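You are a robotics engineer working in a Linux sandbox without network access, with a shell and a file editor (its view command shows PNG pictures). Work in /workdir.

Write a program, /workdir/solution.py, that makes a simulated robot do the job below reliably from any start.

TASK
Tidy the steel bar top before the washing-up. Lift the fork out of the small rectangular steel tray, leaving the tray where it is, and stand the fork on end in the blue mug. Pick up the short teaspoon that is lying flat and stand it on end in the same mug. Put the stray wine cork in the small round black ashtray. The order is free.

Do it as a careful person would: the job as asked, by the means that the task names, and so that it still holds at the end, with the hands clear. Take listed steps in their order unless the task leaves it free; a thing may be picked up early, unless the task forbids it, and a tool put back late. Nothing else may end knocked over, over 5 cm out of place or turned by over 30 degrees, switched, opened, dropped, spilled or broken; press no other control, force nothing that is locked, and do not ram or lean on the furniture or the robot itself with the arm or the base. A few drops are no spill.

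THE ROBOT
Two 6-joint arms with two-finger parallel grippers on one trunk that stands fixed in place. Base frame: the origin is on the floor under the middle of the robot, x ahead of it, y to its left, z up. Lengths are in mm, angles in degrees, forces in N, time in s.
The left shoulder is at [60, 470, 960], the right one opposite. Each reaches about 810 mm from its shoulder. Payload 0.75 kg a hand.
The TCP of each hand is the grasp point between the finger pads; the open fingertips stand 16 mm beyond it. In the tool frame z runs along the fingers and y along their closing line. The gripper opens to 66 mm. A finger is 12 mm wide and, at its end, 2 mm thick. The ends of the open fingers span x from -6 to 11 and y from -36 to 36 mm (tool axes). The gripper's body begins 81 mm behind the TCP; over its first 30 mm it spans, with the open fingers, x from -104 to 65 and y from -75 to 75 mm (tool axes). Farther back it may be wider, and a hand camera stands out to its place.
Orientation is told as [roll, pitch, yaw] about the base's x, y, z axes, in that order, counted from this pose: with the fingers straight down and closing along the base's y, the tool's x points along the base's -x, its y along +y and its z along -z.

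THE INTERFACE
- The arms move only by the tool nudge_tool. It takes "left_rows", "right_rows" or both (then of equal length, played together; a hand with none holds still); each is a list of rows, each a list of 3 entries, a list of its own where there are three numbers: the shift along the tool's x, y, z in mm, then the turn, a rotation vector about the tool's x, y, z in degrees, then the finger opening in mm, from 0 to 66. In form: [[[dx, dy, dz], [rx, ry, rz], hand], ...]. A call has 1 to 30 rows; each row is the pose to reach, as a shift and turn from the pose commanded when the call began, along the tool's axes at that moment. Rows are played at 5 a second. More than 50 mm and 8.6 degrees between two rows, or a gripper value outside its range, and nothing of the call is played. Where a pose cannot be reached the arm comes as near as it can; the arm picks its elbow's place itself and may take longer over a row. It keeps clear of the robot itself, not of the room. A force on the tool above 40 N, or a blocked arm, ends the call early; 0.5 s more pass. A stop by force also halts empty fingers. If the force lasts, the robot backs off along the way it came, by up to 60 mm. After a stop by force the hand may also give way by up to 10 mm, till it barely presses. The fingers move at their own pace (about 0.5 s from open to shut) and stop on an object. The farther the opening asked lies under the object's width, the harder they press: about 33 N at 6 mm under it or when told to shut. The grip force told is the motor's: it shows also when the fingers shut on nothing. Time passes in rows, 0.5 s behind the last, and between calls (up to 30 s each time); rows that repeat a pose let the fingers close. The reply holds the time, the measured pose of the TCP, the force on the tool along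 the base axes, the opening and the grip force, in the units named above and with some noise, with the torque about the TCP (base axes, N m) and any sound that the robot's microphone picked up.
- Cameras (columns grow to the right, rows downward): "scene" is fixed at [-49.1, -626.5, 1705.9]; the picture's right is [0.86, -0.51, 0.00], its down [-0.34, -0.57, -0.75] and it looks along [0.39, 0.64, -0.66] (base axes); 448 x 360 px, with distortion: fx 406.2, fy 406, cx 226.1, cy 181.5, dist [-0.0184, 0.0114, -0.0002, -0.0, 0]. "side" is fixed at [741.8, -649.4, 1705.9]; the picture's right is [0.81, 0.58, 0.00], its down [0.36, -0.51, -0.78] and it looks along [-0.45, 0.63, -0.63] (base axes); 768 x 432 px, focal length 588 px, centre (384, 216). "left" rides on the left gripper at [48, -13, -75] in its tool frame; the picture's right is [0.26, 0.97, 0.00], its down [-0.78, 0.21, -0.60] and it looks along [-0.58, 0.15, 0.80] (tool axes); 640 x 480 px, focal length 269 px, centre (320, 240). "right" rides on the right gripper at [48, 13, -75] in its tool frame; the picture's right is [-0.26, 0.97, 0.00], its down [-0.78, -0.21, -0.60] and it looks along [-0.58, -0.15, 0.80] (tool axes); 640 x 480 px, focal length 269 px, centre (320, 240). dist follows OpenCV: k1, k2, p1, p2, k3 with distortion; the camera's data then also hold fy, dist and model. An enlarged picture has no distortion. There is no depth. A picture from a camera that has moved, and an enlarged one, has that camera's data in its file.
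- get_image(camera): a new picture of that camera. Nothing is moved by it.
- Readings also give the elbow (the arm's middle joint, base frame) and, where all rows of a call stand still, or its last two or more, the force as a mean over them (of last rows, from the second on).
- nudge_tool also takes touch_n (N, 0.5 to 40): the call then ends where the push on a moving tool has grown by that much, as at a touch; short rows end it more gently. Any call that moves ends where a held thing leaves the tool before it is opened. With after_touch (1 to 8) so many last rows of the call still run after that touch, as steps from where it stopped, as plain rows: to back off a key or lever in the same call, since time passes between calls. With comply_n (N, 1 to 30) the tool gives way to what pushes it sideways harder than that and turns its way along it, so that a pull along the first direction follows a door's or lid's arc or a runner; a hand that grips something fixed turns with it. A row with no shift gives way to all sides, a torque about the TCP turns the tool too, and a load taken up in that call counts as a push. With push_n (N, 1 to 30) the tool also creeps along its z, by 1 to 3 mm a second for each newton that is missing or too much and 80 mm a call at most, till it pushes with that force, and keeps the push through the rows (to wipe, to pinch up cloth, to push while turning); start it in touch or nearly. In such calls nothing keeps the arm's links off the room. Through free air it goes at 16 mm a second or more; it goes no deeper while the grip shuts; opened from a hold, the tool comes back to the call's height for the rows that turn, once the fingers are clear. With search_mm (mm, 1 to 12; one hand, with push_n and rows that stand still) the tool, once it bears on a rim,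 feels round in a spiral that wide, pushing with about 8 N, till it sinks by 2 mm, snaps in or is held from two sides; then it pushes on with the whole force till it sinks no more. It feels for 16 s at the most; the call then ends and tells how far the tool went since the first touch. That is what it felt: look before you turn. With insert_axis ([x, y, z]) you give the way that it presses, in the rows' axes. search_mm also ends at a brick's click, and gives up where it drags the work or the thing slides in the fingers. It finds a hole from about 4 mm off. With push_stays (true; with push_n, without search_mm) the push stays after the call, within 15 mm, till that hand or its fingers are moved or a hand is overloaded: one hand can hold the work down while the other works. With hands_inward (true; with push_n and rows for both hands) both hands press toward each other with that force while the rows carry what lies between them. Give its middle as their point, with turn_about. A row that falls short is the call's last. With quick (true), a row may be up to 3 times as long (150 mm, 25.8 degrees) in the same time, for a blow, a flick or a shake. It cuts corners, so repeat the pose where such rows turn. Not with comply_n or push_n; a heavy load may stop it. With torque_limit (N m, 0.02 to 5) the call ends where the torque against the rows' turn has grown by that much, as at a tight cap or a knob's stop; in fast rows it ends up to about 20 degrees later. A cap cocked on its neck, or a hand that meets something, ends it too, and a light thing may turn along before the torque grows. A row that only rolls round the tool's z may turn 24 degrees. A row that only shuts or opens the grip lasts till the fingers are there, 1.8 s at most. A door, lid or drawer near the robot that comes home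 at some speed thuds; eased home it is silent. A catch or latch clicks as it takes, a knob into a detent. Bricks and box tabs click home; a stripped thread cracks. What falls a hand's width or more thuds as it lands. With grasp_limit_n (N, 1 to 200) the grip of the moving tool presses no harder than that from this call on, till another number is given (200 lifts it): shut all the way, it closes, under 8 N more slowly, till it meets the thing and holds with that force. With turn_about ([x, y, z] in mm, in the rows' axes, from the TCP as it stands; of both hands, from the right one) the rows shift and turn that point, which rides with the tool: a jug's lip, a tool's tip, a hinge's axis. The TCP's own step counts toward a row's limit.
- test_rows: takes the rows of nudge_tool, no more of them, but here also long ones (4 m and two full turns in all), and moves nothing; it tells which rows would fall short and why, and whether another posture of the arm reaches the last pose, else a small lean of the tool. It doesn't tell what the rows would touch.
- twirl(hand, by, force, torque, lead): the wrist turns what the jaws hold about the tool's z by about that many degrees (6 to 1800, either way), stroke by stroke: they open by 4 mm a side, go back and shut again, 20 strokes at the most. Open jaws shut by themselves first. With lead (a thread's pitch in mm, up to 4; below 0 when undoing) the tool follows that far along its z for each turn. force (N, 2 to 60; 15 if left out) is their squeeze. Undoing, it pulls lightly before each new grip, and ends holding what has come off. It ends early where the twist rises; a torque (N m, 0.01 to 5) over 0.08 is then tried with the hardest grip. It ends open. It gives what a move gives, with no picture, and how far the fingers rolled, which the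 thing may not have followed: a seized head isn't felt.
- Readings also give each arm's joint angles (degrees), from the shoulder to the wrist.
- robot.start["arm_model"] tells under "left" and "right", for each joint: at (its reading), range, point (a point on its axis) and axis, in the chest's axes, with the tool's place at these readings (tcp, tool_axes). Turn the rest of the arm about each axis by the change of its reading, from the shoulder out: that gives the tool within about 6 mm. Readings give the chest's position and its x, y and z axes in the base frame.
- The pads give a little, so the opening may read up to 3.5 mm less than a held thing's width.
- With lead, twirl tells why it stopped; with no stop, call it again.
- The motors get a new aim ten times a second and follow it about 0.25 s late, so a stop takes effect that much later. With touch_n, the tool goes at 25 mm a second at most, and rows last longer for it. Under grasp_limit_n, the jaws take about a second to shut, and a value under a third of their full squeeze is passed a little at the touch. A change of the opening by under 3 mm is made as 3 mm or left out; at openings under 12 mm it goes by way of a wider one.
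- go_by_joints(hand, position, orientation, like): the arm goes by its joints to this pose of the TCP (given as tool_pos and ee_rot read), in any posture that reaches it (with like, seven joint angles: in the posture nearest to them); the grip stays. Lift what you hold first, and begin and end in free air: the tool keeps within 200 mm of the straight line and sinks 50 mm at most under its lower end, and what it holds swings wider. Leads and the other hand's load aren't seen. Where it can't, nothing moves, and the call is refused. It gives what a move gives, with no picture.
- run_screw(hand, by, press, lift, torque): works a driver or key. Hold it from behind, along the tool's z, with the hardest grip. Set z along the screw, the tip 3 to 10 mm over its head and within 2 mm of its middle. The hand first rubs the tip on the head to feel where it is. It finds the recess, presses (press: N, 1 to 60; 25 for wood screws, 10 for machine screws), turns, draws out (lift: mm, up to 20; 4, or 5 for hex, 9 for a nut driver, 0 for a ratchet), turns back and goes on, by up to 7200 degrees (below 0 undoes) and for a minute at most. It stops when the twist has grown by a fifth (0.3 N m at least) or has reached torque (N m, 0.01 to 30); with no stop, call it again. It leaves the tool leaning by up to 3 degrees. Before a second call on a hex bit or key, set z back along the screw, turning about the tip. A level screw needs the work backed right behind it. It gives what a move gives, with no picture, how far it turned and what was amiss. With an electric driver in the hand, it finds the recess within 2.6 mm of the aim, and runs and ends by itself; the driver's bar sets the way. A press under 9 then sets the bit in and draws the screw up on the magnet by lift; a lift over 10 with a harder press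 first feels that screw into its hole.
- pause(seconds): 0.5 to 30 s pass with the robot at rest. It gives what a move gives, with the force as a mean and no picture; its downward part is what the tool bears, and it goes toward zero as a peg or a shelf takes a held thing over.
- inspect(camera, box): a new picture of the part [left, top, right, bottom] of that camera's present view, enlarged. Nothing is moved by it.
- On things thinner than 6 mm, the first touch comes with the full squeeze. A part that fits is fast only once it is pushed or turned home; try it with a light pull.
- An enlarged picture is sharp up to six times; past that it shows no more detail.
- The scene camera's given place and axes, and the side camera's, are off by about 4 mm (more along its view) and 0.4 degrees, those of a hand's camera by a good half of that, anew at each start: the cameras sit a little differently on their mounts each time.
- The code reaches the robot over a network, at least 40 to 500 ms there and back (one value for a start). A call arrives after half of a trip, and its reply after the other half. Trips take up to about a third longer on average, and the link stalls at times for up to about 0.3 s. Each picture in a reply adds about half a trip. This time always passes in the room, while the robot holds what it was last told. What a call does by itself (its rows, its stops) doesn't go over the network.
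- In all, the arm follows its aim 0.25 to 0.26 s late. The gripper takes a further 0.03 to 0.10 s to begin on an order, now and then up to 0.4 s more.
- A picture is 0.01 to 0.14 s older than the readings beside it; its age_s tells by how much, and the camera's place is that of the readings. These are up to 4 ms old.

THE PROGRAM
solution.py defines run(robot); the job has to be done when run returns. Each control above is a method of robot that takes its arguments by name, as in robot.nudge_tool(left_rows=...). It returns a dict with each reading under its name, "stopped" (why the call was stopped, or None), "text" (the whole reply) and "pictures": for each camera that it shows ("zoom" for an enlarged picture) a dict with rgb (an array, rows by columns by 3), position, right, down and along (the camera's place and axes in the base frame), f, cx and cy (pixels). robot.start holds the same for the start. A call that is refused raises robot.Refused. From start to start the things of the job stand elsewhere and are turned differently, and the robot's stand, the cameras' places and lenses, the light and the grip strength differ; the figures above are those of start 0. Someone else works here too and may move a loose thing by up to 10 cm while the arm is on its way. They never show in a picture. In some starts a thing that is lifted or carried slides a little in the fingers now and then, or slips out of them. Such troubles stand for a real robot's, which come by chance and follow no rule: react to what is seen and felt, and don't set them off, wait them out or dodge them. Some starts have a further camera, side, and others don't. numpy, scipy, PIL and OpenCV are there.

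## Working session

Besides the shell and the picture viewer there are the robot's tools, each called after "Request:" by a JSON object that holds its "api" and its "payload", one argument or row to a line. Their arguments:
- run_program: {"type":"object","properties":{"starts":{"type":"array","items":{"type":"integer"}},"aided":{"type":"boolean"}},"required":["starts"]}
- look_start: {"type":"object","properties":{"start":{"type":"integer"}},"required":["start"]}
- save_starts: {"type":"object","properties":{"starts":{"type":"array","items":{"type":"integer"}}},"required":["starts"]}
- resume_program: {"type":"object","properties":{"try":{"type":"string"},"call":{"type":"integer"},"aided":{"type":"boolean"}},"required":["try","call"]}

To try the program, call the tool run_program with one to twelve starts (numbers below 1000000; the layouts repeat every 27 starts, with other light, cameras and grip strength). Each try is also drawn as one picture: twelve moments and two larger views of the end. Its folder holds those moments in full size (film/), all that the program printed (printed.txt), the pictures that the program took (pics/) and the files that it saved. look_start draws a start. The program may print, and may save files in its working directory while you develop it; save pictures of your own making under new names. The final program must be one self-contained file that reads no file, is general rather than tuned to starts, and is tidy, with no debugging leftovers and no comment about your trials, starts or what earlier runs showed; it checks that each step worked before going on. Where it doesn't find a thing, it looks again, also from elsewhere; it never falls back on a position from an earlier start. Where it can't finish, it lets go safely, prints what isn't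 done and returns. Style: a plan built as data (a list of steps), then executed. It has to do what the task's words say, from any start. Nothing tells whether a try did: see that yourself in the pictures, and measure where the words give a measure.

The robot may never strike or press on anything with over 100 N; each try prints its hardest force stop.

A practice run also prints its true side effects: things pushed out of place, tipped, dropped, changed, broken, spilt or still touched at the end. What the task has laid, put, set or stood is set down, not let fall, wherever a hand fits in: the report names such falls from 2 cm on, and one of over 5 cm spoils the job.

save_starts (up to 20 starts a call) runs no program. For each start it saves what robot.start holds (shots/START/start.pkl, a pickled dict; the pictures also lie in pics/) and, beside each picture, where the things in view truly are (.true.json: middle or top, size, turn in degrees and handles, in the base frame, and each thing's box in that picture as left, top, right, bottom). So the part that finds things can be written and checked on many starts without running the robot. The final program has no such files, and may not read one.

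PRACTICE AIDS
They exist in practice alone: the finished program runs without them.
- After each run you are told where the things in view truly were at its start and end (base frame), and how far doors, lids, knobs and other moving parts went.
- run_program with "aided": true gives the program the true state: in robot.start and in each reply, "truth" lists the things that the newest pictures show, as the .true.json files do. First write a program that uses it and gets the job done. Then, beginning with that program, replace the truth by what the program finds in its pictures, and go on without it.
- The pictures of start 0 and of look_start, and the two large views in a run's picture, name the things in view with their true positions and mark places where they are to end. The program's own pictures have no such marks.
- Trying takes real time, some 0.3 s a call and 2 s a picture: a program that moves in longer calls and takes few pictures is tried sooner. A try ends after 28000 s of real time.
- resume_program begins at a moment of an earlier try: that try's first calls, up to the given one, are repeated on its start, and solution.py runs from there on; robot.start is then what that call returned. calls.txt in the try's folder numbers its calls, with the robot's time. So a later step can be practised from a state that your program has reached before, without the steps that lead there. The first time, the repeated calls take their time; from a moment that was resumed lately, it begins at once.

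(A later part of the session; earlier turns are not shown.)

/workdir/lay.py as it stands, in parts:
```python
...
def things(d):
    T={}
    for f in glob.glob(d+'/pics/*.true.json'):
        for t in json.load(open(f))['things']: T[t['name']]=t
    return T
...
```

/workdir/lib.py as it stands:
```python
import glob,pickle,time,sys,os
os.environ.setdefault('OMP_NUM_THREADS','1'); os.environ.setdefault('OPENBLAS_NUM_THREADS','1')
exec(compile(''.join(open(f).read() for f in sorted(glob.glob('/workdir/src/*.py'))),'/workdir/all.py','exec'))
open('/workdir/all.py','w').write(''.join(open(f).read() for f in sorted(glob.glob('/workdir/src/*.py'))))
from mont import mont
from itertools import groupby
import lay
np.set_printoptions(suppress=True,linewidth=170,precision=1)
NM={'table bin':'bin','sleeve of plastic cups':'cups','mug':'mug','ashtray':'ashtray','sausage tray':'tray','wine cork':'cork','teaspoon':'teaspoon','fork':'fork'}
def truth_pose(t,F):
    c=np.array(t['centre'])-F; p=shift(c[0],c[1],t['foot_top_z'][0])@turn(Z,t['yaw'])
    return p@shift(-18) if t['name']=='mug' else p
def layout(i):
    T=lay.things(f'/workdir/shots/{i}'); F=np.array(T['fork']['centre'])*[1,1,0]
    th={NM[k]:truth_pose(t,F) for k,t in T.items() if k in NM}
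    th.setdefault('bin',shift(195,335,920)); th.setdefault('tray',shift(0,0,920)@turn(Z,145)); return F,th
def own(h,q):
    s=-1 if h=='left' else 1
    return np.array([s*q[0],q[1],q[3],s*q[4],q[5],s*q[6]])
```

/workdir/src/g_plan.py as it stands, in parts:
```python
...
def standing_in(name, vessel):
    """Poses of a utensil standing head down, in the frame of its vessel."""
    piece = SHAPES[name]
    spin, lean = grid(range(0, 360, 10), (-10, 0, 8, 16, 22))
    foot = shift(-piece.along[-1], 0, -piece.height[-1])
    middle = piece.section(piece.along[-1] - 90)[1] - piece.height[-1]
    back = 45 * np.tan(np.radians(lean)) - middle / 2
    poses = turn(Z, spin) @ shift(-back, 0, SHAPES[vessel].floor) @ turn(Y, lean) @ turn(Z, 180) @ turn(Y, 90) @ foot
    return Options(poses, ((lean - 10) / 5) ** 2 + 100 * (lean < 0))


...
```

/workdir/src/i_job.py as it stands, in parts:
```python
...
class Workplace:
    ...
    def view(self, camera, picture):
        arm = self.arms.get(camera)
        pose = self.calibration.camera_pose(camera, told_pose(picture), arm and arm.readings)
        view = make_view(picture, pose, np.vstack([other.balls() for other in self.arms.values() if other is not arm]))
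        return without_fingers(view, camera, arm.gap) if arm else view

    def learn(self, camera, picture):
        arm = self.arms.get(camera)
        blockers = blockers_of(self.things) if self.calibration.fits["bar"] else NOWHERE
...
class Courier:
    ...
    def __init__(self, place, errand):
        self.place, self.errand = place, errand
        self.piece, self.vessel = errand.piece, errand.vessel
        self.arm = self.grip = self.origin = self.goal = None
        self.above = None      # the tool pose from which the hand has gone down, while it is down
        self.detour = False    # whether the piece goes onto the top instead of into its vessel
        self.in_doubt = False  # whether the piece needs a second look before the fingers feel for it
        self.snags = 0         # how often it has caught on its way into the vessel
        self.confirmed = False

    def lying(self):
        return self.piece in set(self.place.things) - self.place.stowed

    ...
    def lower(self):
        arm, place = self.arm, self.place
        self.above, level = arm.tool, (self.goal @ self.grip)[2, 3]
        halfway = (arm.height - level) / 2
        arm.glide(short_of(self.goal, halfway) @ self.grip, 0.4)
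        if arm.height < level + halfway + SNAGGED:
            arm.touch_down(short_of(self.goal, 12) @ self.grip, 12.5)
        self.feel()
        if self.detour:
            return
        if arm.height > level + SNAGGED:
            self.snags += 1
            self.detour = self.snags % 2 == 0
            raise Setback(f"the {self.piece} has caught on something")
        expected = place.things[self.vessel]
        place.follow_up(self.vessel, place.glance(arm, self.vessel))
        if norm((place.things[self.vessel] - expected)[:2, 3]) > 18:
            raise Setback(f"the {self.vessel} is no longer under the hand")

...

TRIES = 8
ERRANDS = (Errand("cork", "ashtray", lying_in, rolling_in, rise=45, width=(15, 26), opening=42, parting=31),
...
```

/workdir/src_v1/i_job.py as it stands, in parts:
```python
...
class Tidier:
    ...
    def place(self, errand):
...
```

Request:
{"api": "run_program", "payload": {
  "starts": [44,50,51],
  "aided": true
}}

```text
start 44: the program ran to its end; ended at 476 s after 256 calls; force stops 0; side effects: none; picture: runs/016_start44/film.png
truly, at the start (base frame, mm): fork middle [420.0, -230.0, 935.0], turned 178.0 degrees; mug middle [630.0, -66.0, 968.0], turned 12.0 degrees; teaspoon middle [407.0, -24.0, 927.0], turned -54.0 degrees; wine cork middle [407.0, 166.0, 931.0], turned -91.0 degrees; ashtray middle [315.0, 171.0, 934.0], turned 96.0 degrees; cherry beer tap middle [470.0, 225.0, 1275.0], turned to -0.0 degrees (shut 0.0, open 50.0); dark beer tap middle [470.0, 335.0, 1275.0], turned to 0.0 degrees (shut 0.0, open 50.0); sleeve of plastic cups middle [525.0, 250.0, 1020.0], turned 0.0 degrees; sink spout middle [602.0, -602.0, 1035.0], turned to -26.0 degrees (shut -42.0, open 42.0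); sausage tray middle [420.0, -230.0, 932.0], turned 145.0 degrees; spray bottle trigger middle [625.0, 313.0, 1113.0], turned to -0.0 degrees (shut 0.0, open 20.0); table bin middle [615.0, 105.0, 1005.0], turned 0.0 degrees; hot tap middle [679.0, -581.0, 967.0], turned to 0.0 degrees (shut 0.0, open 180.0)
truly, at the end (base frame, mm): fork middle [639.0, -72.0, 1008.0], turned -178.0 degrees; mug middle [630.0, -67.0, 968.0], turned 12.0 degrees; teaspoon middle [632.0, -51.0, 993.0], turned -151.0 degrees; wine cork middle [317.0, 174.0, 939.0], turned -92.0 degrees; ashtray middle [318.0, 172.0, 934.0], turned 95.0 degrees; white beer tap middle [470.0, 535.0, 1275.0], turned to -0.0 degrees (shut 0.0, open 50.0); dark beer tap middle [470.0, 335.0, 1275.0], turned to 0.0 degrees (shut 0.0, open 50.0); cherry beer tap middle [470.0, 225.0, 1275.0], turned to -0.0 degrees (shut 0.0, open 50.0); sleeve of plastic cups middle [525.0, 250.0, 1020.0], turned 0.0 degrees; sink spout middle [602.0, -602.0, 1035.0], turned to -26.0 degrees (shut -42.0, open 42.0); sausage tray middle [421.0, -228.0, 932.0], turned 145.0 degrees; spray bottle trigger middle [625.0, 313.0, 1113.0], turned to -0.0 degrees (shut 0.0, open 20.0); spray bottle middle [635.0, 285.0, 1039.0], turned -70.0 degrees
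truly, parts that move: cherry beer tap turns from 0 (shut) to 50 (open) degrees: -0 at the start, -0 to -0 on the way, -0 at the end; dark beer tap turns from 0 (shut) to 50 (open) degrees: 0 at the start, 0 to 0 on the way, 0 at the end; sink spout turns from -42 (shut) to 42 (open) degrees: -26 at the start, -26 to -26 on the way, -26 at the end; spray bottle trigger turns from 0 (shut) to 20 (open) degrees: -0 at the start, -0 to -0 on the way, -0 at the end; hot tap turns from 0 (shut) to 180 (open) degrees: 0 at the start, 0 to 0 on the way, 0 at the end; white beer tap turns from 0 (shut) to 50 (open) degrees: -0 at the start, -0 to -0 on the way, -0 at the end
cork inside 0.32
Setback: [117 take teaspoon] the right arm stopped: stopped in row 8 (right hand): the held thing left the tool; the commanded pose is now the measured one
Setback: [144 approach teaspoon] the teaspoon is not seen under the hand
teaspoon inside 0.07
teaspoon inside 0.07
teaspoon inside 0.11
fork inside 0.16
cpu 98 calls 256

start 50: the program ran to its end; ended at 640 s after 323 calls; force stops 0; side effects: none; picture: runs/016_start50/film.png
truly, at the start (base frame, mm): fork middle [470.0, -180.0, 935.0], turned 178.0 degrees; mug middle [587.0, -10.0, 968.0], turned 0.0 degrees; teaspoon middle [421.0, -2.0, 927.0], turned 160.0 degrees; wine cork middle [486.0, 259.0, 931.0], turned 94.0 degrees; ashtray middle [388.0, 139.0, 934.0], turned 64.0 degrees; cherry beer tap middle [520.0, 275.0, 1275.0], turned to -0.0 degrees (shut 0.0, open 50.0); dark beer tap middle [520.0, 385.0, 1275.0], turned to 0.0 degrees (shut 0.0, open 50.0); sleeve of plastic cups middle [575.0, 300.0, 1020.0], turned 0.0 degrees; sink spout middle [652.0, -552.0, 1035.0], turned to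 -26.0 degrees (shut -42.0, open 42.0); sausage tray middle [470.0, -180.0, 932.0], turned 145.0 degrees; table bin middle [665.0, 155.0, 1005.0], turned 0.0 degrees; spray bottle trigger middle [675.0, 363.0, 1113.0], turned to -0.0 degrees (shut 0.0, open 20.0)
truly, at the end (base frame, mm): fork middle [590.0, 6.0, 1007.0], turned -140.0 degrees; mug middle [587.0, -10.0, 968.0], turned 0.0 degrees; teaspoon middle [572.0, 13.0, 989.0], turned -29.0 degrees; wine cork middle [387.0, 141.0, 939.0], turned 74.0 degrees; ashtray middle [384.0, 141.0, 934.0], turned 64.0 degrees; dark beer tap middle [520.0, 385.0, 1275.0], turned to 0.0 degrees (shut 0.0, open 50.0); white beer tap middle [520.0, 585.0, 1275.0], turned to -0.0 degrees (shut 0.0, open 50.0); cherry beer tap middle [520.0, 275.0, 1275.0], turned to -0.0 degrees (shut 0.0, open 50.0); sleeve of plastic cups middle [575.0, 300.0, 1020.0], turned 0.0 degrees; sink spout middle [652.0, -552.0, 1035.0], turned to -26.0 degrees (shut -42.0, open 42.0); spray bottle trigger middle [675.0, 363.0, 1113.0], turned to -0.0 degrees (shut 0.0, open 20.0); sausage tray middle [473.0, -168.0, 932.0], turned 147.0 degrees
truly, parts that move: cherry beer tap turns from 0 (shut) to 50 (open) degrees: -0 at the start, -0 to -0 on the way, -0 at the end; dark beer tap turns from 0 (shut) to 50 (open) degrees: 0 at the start, 0 to 0 on the way, 0 at the end; sink spout turns from -42 (shut) to 42 (open) degrees: -26 at the start, -26 to -26 on the way, -26 at the end; spray bottle trigger turns from 0 (shut) to 20 (open) degrees: -0 at the start, -0 to -0 on the way, -0 at the end; white beer tap turns from 0 (shut) to 50 (open) degrees: -0 at the start, -0 to -0 on the way, -0 at the end; hot tap turns from 0 (shut)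 to 180 (open) degrees: 0 at the start, 0 to 0 on the way, 0 at the end; amber beer tap turns from 0 (shut) to 50 (open) degrees: 0 at the start, 0 to 0 on the way, 0 at the end
Setback: [33 approach cork] the cork is not seen under the hand
cork inside 0.25
Setback: [126 take teaspoon] the left arm stopped: stopped in row 7 (left hand): the held thing left the tool; the commanded pose is now the measured one
teaspoon inside 0.1
teaspoon inside 0.09
teaspoon inside 0.08
Setback: [259 take fork] the right arm stopped: stopped in row 7 (right hand): the held thing left the tool; the commanded pose is now the measured one
fork inside 0.23
cpu 128 calls 323

start 51: the program ran to its end; ended at 316 s after 179 calls; force stops 0; side effects: none; picture: runs/016_start51/film.png
truly, at the start (base frame, mm): fork middle [470.0, -130.0, 935.0], turned 178.0 degrees; mug middle [587.0, 40.0, 968.0], turned 0.0 degrees; teaspoon middle [445.0, 26.0, 927.0], turned 176.0 degrees; wine cork middle [436.0, 82.0, 931.0], turned -100.0 degrees; ashtray middle [362.0, 364.0, 934.0], turned 131.0 degrees; cherry beer tap middle [520.0, 325.0, 1275.0], turned to -0.0 degrees (shut 0.0, open 50.0); sink spout middle [652.0, -502.0, 1035.0], turned to -26.0 degrees (shut -42.0, open 42.0); dark beer tap middle [520.0, 435.0, 1275.0], turned to 0.0 degrees (shut 0.0, open 50.0); sleeve of plastic cups middle [575.0, 350.0, 1020.0], turned 0.0 degrees; sausage tray middle [470.0, -130.0, 932.0], turned 145.0 degrees
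truly, at the end (base frame, mm): fork middle [589.0, 58.0, 1007.0], turned -141.0 degrees; mug middle [587.0, 40.0, 968.0], turned 0.0 degrees; teaspoon middle [591.0, 19.0, 994.0], turned 88.0 degrees; wine cork middle [359.0, 365.0, 939.0], turned -179.0 degrees; ashtray middle [362.0, 362.0, 934.0], turned 132.0 degrees; dark beer tap middle [520.0, 435.0, 1275.0], turned to 0.0 degrees (shut 0.0, open 50.0); cherry beer tap middle [520.0, 325.0, 1275.0], turned to -0.0 degrees (shut 0.0, open 50.0); white beer tap middle [520.0, 635.0, 1275.0], turned to -0.0 degrees (shut 0.0, open 50.0); sleeve of plastic cups middle [575.0, 350.0, 1020.0], turned 0.0 degrees; sink spout middle [652.0, -502.0, 1035.0], turned to -26.0 degrees (shut -42.0, open 42.0); spray bottle trigger middle [675.0, 413.0, 1113.0], turned to -0.0 degrees (shut 0.0, open 20.0); spray bottle middle [685.0, 385.0, 1039.0], turned -70.0 degrees
truly, parts that move: cherry beer tap turns from 0 (shut) to 50 (open) degrees: -0 at the start, -0 to -0 on the way, -0 at the end; sink spout turns from -42 (shut) to 42 (open) degrees: -26 at the start, -26 to -26 on the way, -26 at the end; dark beer tap turns from 0 (shut) to 50 (open) degrees: 0 at the start, 0 to 0 on the way, 0 at the end; white beer tap turns from 0 (shut) to 50 (open) degrees: -0 at the start, -0 to -0 on the way, -0 at the end; spray bottle trigger turns from 0 (shut) to 20 (open) degrees: -0 at the start, -0 to -0 on the way, -0 at the end; hot tap turns from 0 (shut) to 180 (open) degrees: 0 at the start, 0 to 0 on the way, 0 at the end
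cork inside 0.25
teaspoon inside 0.2
fork inside 0.25
cpu 50 calls 179
```

```bash
cd /workdir && cp final_v1.py solution.py
```

```text
(no output)
```

```bash
cd /workdir && python show.py '016*44' 'take teaspoon' 'recover teaspoon' 'release teaspoon' | cut -c1-230 | awk '$5>1 || /gap 0|gap [4-8]\./' | sed 's/stopped in row.*measured one/SLIP/' | grep -v get_image; echo; python show.py '016*50' 'take teaspoon' 'recover teaspoon' 'release teaspoon' 'take fork' 'recover fork' | awk '$5>1 || /gap 0|gap [4-8]\./' | sed 's/stopped in row.*measured one/SLIP/' | grep -v get_image; python t46.py '016*' | tail -3
```

```text
74 take teasp l 6 tcp [-43.8 248.1 962.9] err [-0.8 -1.1  3. ] F [ 1. -0.  7.] gap 30.0  (array([-13., 206., 927.]), -54.0, 0)
75 take teasp l 6 tcp [-37.3 241.4 945.8] err [-0.3  0.4  1.7] F [-10.  13.  -0.] gap 30.0  (array([-13., 206., 927.]), -54.0, 0)
83 take teasp l 1 tcp [-34.8 237.6 938.3] err [-0.9 -0.4 -0.6] F [-8. 11.  2.] gap 7.4  (array([-13., 206., 927.]), -54.0, 0)
84 take teasp l 8 tcp [-50.3 260.3 979.5] err [-1.9  4.1 -8.7] F [ 12. -16.  -1.] gap 7.4  (array([-28., 229., 968.]), -54.0, 1)
97 release te l 6 tcp [-62.6 229.5 959.8] err [-0.5  0.7 -4. ] F [ 2.  0. -9.] gap 22.2  (array([-22., 229., 927.]), 0.0, 0)
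98 release te l 7 tcp [ -78.1  230.  1009. ] err [-1.1  0.8  0.5] F [ 1.  0. -8.] gap 22.2  (array([-22., 229., 927.]), 0.0, 0)
109 take teasp r 6 tcp [-68.9 230.6 959.6] err [-0.2  0.5 -1.5] F [1. 3. 6.] gap 30.0  (array([-22., 229., 927.]), 0.0, 0)
110 take teasp r 6 tcp [-62.4 230.8 941.1] err [-0.6  0.7 -3. ] F [3. 6. 5.] gap 30.0  (array([-22., 229., 927.]), 0.0, 0)
116 take teasp r 1 tcp [-61.5 231.  936.6] err [0.1 0.  0.1] F [ -9. -15.   0.] gap 7.0  (array([-22., 234., 927.]), 1.0, 4)
117 take teasp r 8 tcp [-77.9 232.5 989.5] err [-1.   1.5  0. ] F [1. 3. 2.] gap 0.0 SLIP (array([-44., 234., 927.]), -1.0, 0)
119 recover te r 5 tcp [-77.2 230.4 984.4] err [-0.4  0.6 -4.8] F [12. 26.  5.] gap 30.0  (array([-44., 234., 927.]), -1.0, 0)
154 take teasp r 6 tcp [-42.6 258.3 959.6] err [-0.5  1.  -0.3] F [2. 4. 7.] gap 30.0  (array([ 16., 256., 927.]), 0.0, 13)
155 take teasp r 6 tcp [-33.1 257.1 943. ] err [-1.2 -0.1 -1.1] F [-4. -7.  3.] gap 30.0  (array([ 16., 256., 927.]), 0.0, 13)
161 take teasp r 1 tcp [-32.5 258.3 937. ] err [ 0.  -0.2  0.1] F [-6. -9.  2.] gap 7.4  (array([ 17., 258., 927.]), -3.0, 7)
162 take teasp r 8 tcp [-54.5 258.4 987.6] err [0.2 0.1 0.3] F [ 8. 14. -3.] gap 7.4  (array([ -6., 257., 978.]), -3.0, 7)
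186 release te r 6 tcp [ 180.3  157.8 1064.4] err [-1.3  1.9  0.2] F [ 2.  1. -8.] gap 22.2  (array([212., 178., 993.]), -150.0, 74)
187 release te r 7 tcp [ 153.9  139.1 1090.6] err [ 0.8 -0.3 -0.2] F [16. 13.  1.] gap 22.2  (array([212., 178., 993.]), -150.0, 74)

117 take teasp l 6 tcp [-35.6 173.8 958.1] err [ 0.3 -1.1  2.8] F [-10.  15.  -0.] gap 29.9  (array([-49., 178., 927.]), 160.0, 0)
118 take teasp l 6 tcp [-21.2 168.7 942.9] err [-0.4 -0.7 -0.2] F [-11.  16.   0.] gap 29.9  (array([-49., 178., 927.]), 160.0, 0)
125 take teasp l 1 tcp [-19.4 168.2 939.9] err [ 1.2  1.7 -0.1] F [-7. 11.  2.] gap 6.9  (array([-49., 178., 927.]), 160.0, 0)
126 take teasp l 8 tcp [-52.5 181.1 975.1] err [ 0.3  0.7 -6.9] F [-4.  8. -2.] gap 0.0 SLIP (array([-63., 183., 927.]), 160.0, 0)
128 recover te l 5 tcp [-56.3 186.3 969.1] err [-0.5  0.2 -6.4] F [ 11. -21.   1.] gap 29.9  (array([-63., 183., 927.]), 160.0, 0)
152 take teasp l 6 tcp [-51.2 180.3 957.7] err [-0.  -0.8  2.5] F [-9. 14.  1.] gap 29.9  (array([-63., 183., 927.]), 160.0, 0)
153 take teasp l 6 tcp [-37.5 175.5 942.8] err [-1.4 -0.1 -0.3] F [-10.  15.   1.] gap 29.9  (array([-63., 183., 927.]), 160.0, 0)
160 take teasp l 1 tcp [-34.7 174.9 939.5] err [ 1.   2.  -0.4] F [-6. 10.  2.] gap 6.9  (array([-62., 184., 927.]), 160.0, 1)
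161 take teasp l 8 tcp [-69.3 188.6 974.2] err [-1.4  1.4 -7.5] F [  8. -15.  -4.] gap 6.9  (array([-98., 197., 963.]), 161.0, 1)
175 release te l 6 tcp [-80.2 158.6 959.3] err [-0.4 -0.1 -5. ] F [ 0. -1. -8.] gap 21.6  (array([-71., 176., 927.]), 61.0, 0)
176 release te l 7 tcp [ -68.9  179.7 1004.6] err [-0.7  0.4  1.2] F [ 10. -10.  -4.] gap 21.6  (array([-71., 176., 927.]), 61.0, 0)
187 take teasp r 6 tcp [-96.5 130.2 959.3] err [ 0.2 -0.4 -1.8] F [-2. -2.  4.] gap 29.9  (array([-71., 176., 927.]), 61.0, 0)
188 take teasp r 6 tcp [-93.3 135.1 942. ] err [ 0.  -1.6 -2.1] F [ -8. -13.   0.] gap 29.9  (array([-71., 176., 927.]), 61.0, 0)
195 take teasp r 1 tcp [-92.2 136.7 935.9] err [0.5 0.2 0.6] F [-3. -5.  2.] gap 8.3  (array([-71., 176., 927.]), 61.0, 2)
196 take teasp r 8 tcp [-99.1 123.6 989.8] err [1.  0.2 1.2] F [ 0.  1. -8.] gap 8.3  (array([-78., 162., 982.]), 60.0, 2)
214 release te r 6 tcp [  89.   163.3 1061.5] err [-0.4 -0.3  2.7] F [ 1. -1. -8.] gap 22.3  (array([107., 168., 996.]), 21.0, 95)
215 release te r 7 tcp [  57.7  151.3 1078.9] err [ 0.3  0.6 -2.1] F [13. 14. -2.] gap 22.3  (array([107., 168., 996.]), 21.0, 95)
251 take fork r 6 tcp [ 34.7  -0.4 964.2] err [-0.6 -1.3 -1.2] F [3. 4. 7.] gap 29.9  (array([  0.,   0., 935.]), 178.0, 0)
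252 take fork r 6 tcp [ 38.3   1.1 946.7] err [-0.5  0.4 -1. ] F [2. 2. 6.] gap 29.9  (array([  0.,   0., 935.]), 178.0, 0)
259 take fork r 8 tcp [ 31.6   0.4 993.9] err [-1.2  1.4 -2.7] F [0. 1. 2.] gap 0.0 SLIP (array([  0.,   1., 935.]), 177.0, 0)
261 recover fo r 5 tcp [ 33.2   0.9 993.4] err [ 0.3 -0.6 -3.8] F [-16. -12.  -6.] gap 29.9  (array([  0.,   1., 935.]), 177.0, 0)
285 take fork r 6 tcp [ 35.3   0.6 963.4] err [-1.2 -0.4 -2.1] F [4. 3. 6.] gap 29.9  (array([  0.,   1., 935.]), 177.0, 0)
286 take fork r 6 tcp [ 40.9   1.2 948.4] err [0.9 0.3 0.7] F [-0.  0.  4.] gap 29.9  (array([  0.,   1., 935.]), 177.0, 0)
292 take fork r 1 tcp [ 42.2  -2.  943. ] err [ 0.9 -2.1 -0. ] F [1. 0. 7.] gap 8.7  (array([  1.,   0., 935.]), 176.0, 0)
293 take fork r 8 tcp [ 32.7  -0.2 996.1] err [-1.8  1.4 -1.4] F [ 0.  0. -8.] gap 8.5  (array([ -9.,   0., 988.]), 177.0, 0)
016_start44 | teas r over level   0.1 truez 996 tilt  91 -> z 993 tilt  76 | fork r over level  -2.2 truez 1022 tilt  82 -> z 1008 tilt  62
016_start50 | teas r over level  -4.2 truez 997 tilt  94 -> z 989 tilt 113 | fork r over level  -0.4 truez 1023 tilt  90 -> z 1007 tilt  61
016_start51 | teas l over level   4.0 truez 995 tilt  84 -> z 994 tilt  81 | fork r over level  -1.0 truez 1024 tilt  90 -> z 1007 tilt  61
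```

```bash
cd /workdir && python - <<'E'
def sub(path, old, new):
    s=open(path).read(); assert s.count(old)==1,(path,old); open(path,'w').write(s.replace(old,new))
p='src/i_job.py'
sub(p,'TRIES = 8','TRIES = 12')
sub(p,'''        self.confirmed = False

''','''        self.setbacks = 0      # after every third one, all things are sought anew
        self.confirmed = False

''')
sub(p,'''        arm = self.arm
        if arm is None:
            return
''','''        arm = self.arm
        self.setbacks += 1
        if self.setbacks % 3 == 0 and self.lying():
            del self.place.things[self.piece]
        if arm is None:
            return
''')
sub(p,'''            self.detour = self.snags % 2 == 0
''','''            self.detour = self.snags % 2 == 0      # it may have slid in the fingers, so it is taken anew
''')
sub('src/g_plan.py','''    """Poses of a utensil standing head down, in the frame of its vessel."""''','''    """Poses of a utensil standing head down, in the frame of its vessel; leaning back, it settles less upright."""''')
E
./build.sh final; awk 'length>120' solution.py; python dry.py 0 4; python dry.py 8 9; grep -n '#' solution.py | cut -c1-150
```

```text
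0 cl  tl* 90 tr 0 fr 0 rows 701 minc 18 hi 225 flips 0 26s 
1 cl  tl 0 fr* 90 fl 0 rows 734 minc 8 hi 225 flips 0 15s 
2 cl  tr 8 fr 8 rows 633 minc 20 hi 222 flips 0 15s 
3 cl  tr 8 fr 8 rows 585 minc 17 hi 222 flips 0 14s 
8 cl  tl 0 fr* 90 fl 0 rows 758 minc 10 hi 225 flips 0 25s 
28:# ---------------------------------------------------------------------------- poses
83:# ---------------------------------------------------------------------------- the bar
86:STEEL = ((-140, 285), (-130, 800))      # x and y range of the flat top beside the sink
87:# Each fan of ribs: its centre, the radius where the ribs begin, and their outer ends.
100:# The bar's equipment, as rods (end, end, radius): beer tower, sink tap, cups, bin and beer taps.
107:BACK_ZONES = ((300, -2000, 1110), (165, 440, 1170))    # kept out of: beyond this x and y, under this z
110:# ---------------------------------------------------------------------------- the things
249:# ---------------------------------------------------------------------------- the arms
255:JOINT_WEIGHT = np.array([1.5, 1.5, 1.0, 0.5, 0.6, 0.3])    # how much a degree of each joint counts
258:# A finger's sections along the tool: z, from x, to x, thickness.
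326:# ---------------------------------------------------------------------------- pictures
328:STEP = 1.5      # between the cells of a picture laid flat
337:    free: np.ndarray    # 1 at the pixels that the camera's own fingers leave free
338:    arms: np.ndarray    # balls
484:# ---------------------------------------------------------------------------- calibration
522:    metric = slope.T @ slope / len(pattern.points)     # an error's mean square shift of the ribs
596:    SCATTER = np.diag([0.2] * 3 + [1.4] * 3) ** 2      # of a hand's camera, from picture to picture
597:    WITHIN_REACH = (470, -200)                         # the middle of the search for the bar
640:# ---------------------------------------------------------------------------- moving
648:    pose: np.ndarray    # in the tool frame
656:        self.slack = np.zeros(6)    # where each joint stands within its play, from -1 to 1
659:        self.least_bend = 44.0      # with a straighter elbow, friction reads as a force on the tool
743:        lag = max(0, self.height - tool[2, 3] - 8)     # how far the command has gone on without the tool
757:# ---------------------------------------------------------------------------- planning
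759:DOWN = turn(Y, 180)        # the tool with its fingers straight down
760:TIGHT, ROOMY = 4.0, 20.0   # clearance that is needed, and that is wanted
762:WITHDRAWAL = ((20, 6), (32, 42))     # up and back from where the fingers have let go
932:# ---------------------------------------------------------------------------- finding things
934:# Tints, as weights for red, green and blue.
937:WIDELY, IN_PLACE = 1.35, 0.65     # a match has to be better in a wide area, and may be worse at a known place
959:    tint: tuple       # in which the thing differs from what lies round it
960:    surround: float   # and how far round it that reaches
961:    level: float      # the height of its plainest parts
962:    turns: range      # the headings that look different
963:    enough: float     # the score from which a match is the thing
995:# How the pieces look in their vessels, where the utensils show only their handles.
1103:# ---------------------------------------------------------------------------- looking
1108:NEARBY = 110     # how far from its last place a thing is sought
1124:        self.things = {}        # the poses of the things that are not in a hand
1125:        self.stowed = set()     # the pieces that have been let go in their vessels
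1126:        self.vain = []          # the places from which a camera has looked in vain
1262:# ---------------------------------------------------------------------------- handling
1264:DETOUR = 45.0       # the cost of laying a piece down on its way, to take a better grip
1266:SNAGGED = 15.0      # a piece that stops so far above its goal has caught on something
1267:SIDESTEPS = ((7, 0), (6, 12), (12, 0), (6, -12))    # away from a handle in the vessel, and across it
1274:    resting: Callable    # gives the poses that the piece may be left in
1275:    settling: Callable   # and those that it may come to by itself
1276:    rise: float          # from how high it is lowered
1277:    width: tuple         # the least and the most that the opening reads when it is held
1278:    opening: float       # of the fingers, to take it
1279:    parting: float       # and to let it go
1289:        self.above = None      # the tool pose from which the hand has gone down, while it is down
1290:        self.detour = False    # whether the piece goes onto the top instead of into its vessel
1291:        self.in_doubt = False  # whether the piece needs a second look before the fingers feel for it
1292:        self.snags = 0         # how often it has caught on its way into the vessel
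1293:        self.setbacks = 0      # after every third one, all things are sought anew
1442:            self.detour = self.snags % 2 == 0      # it may have slid in the fingers, so it is taken anew
1514:# ---------------------------------------------------------------------------- the plan
1529:    actions: list                  # each with the condition under which it is due
1531:    remedy: Callable = always      # applied after a setback, before the step begins again
1532:    vital: bool = False            # whether nothing may follow if it fails
```

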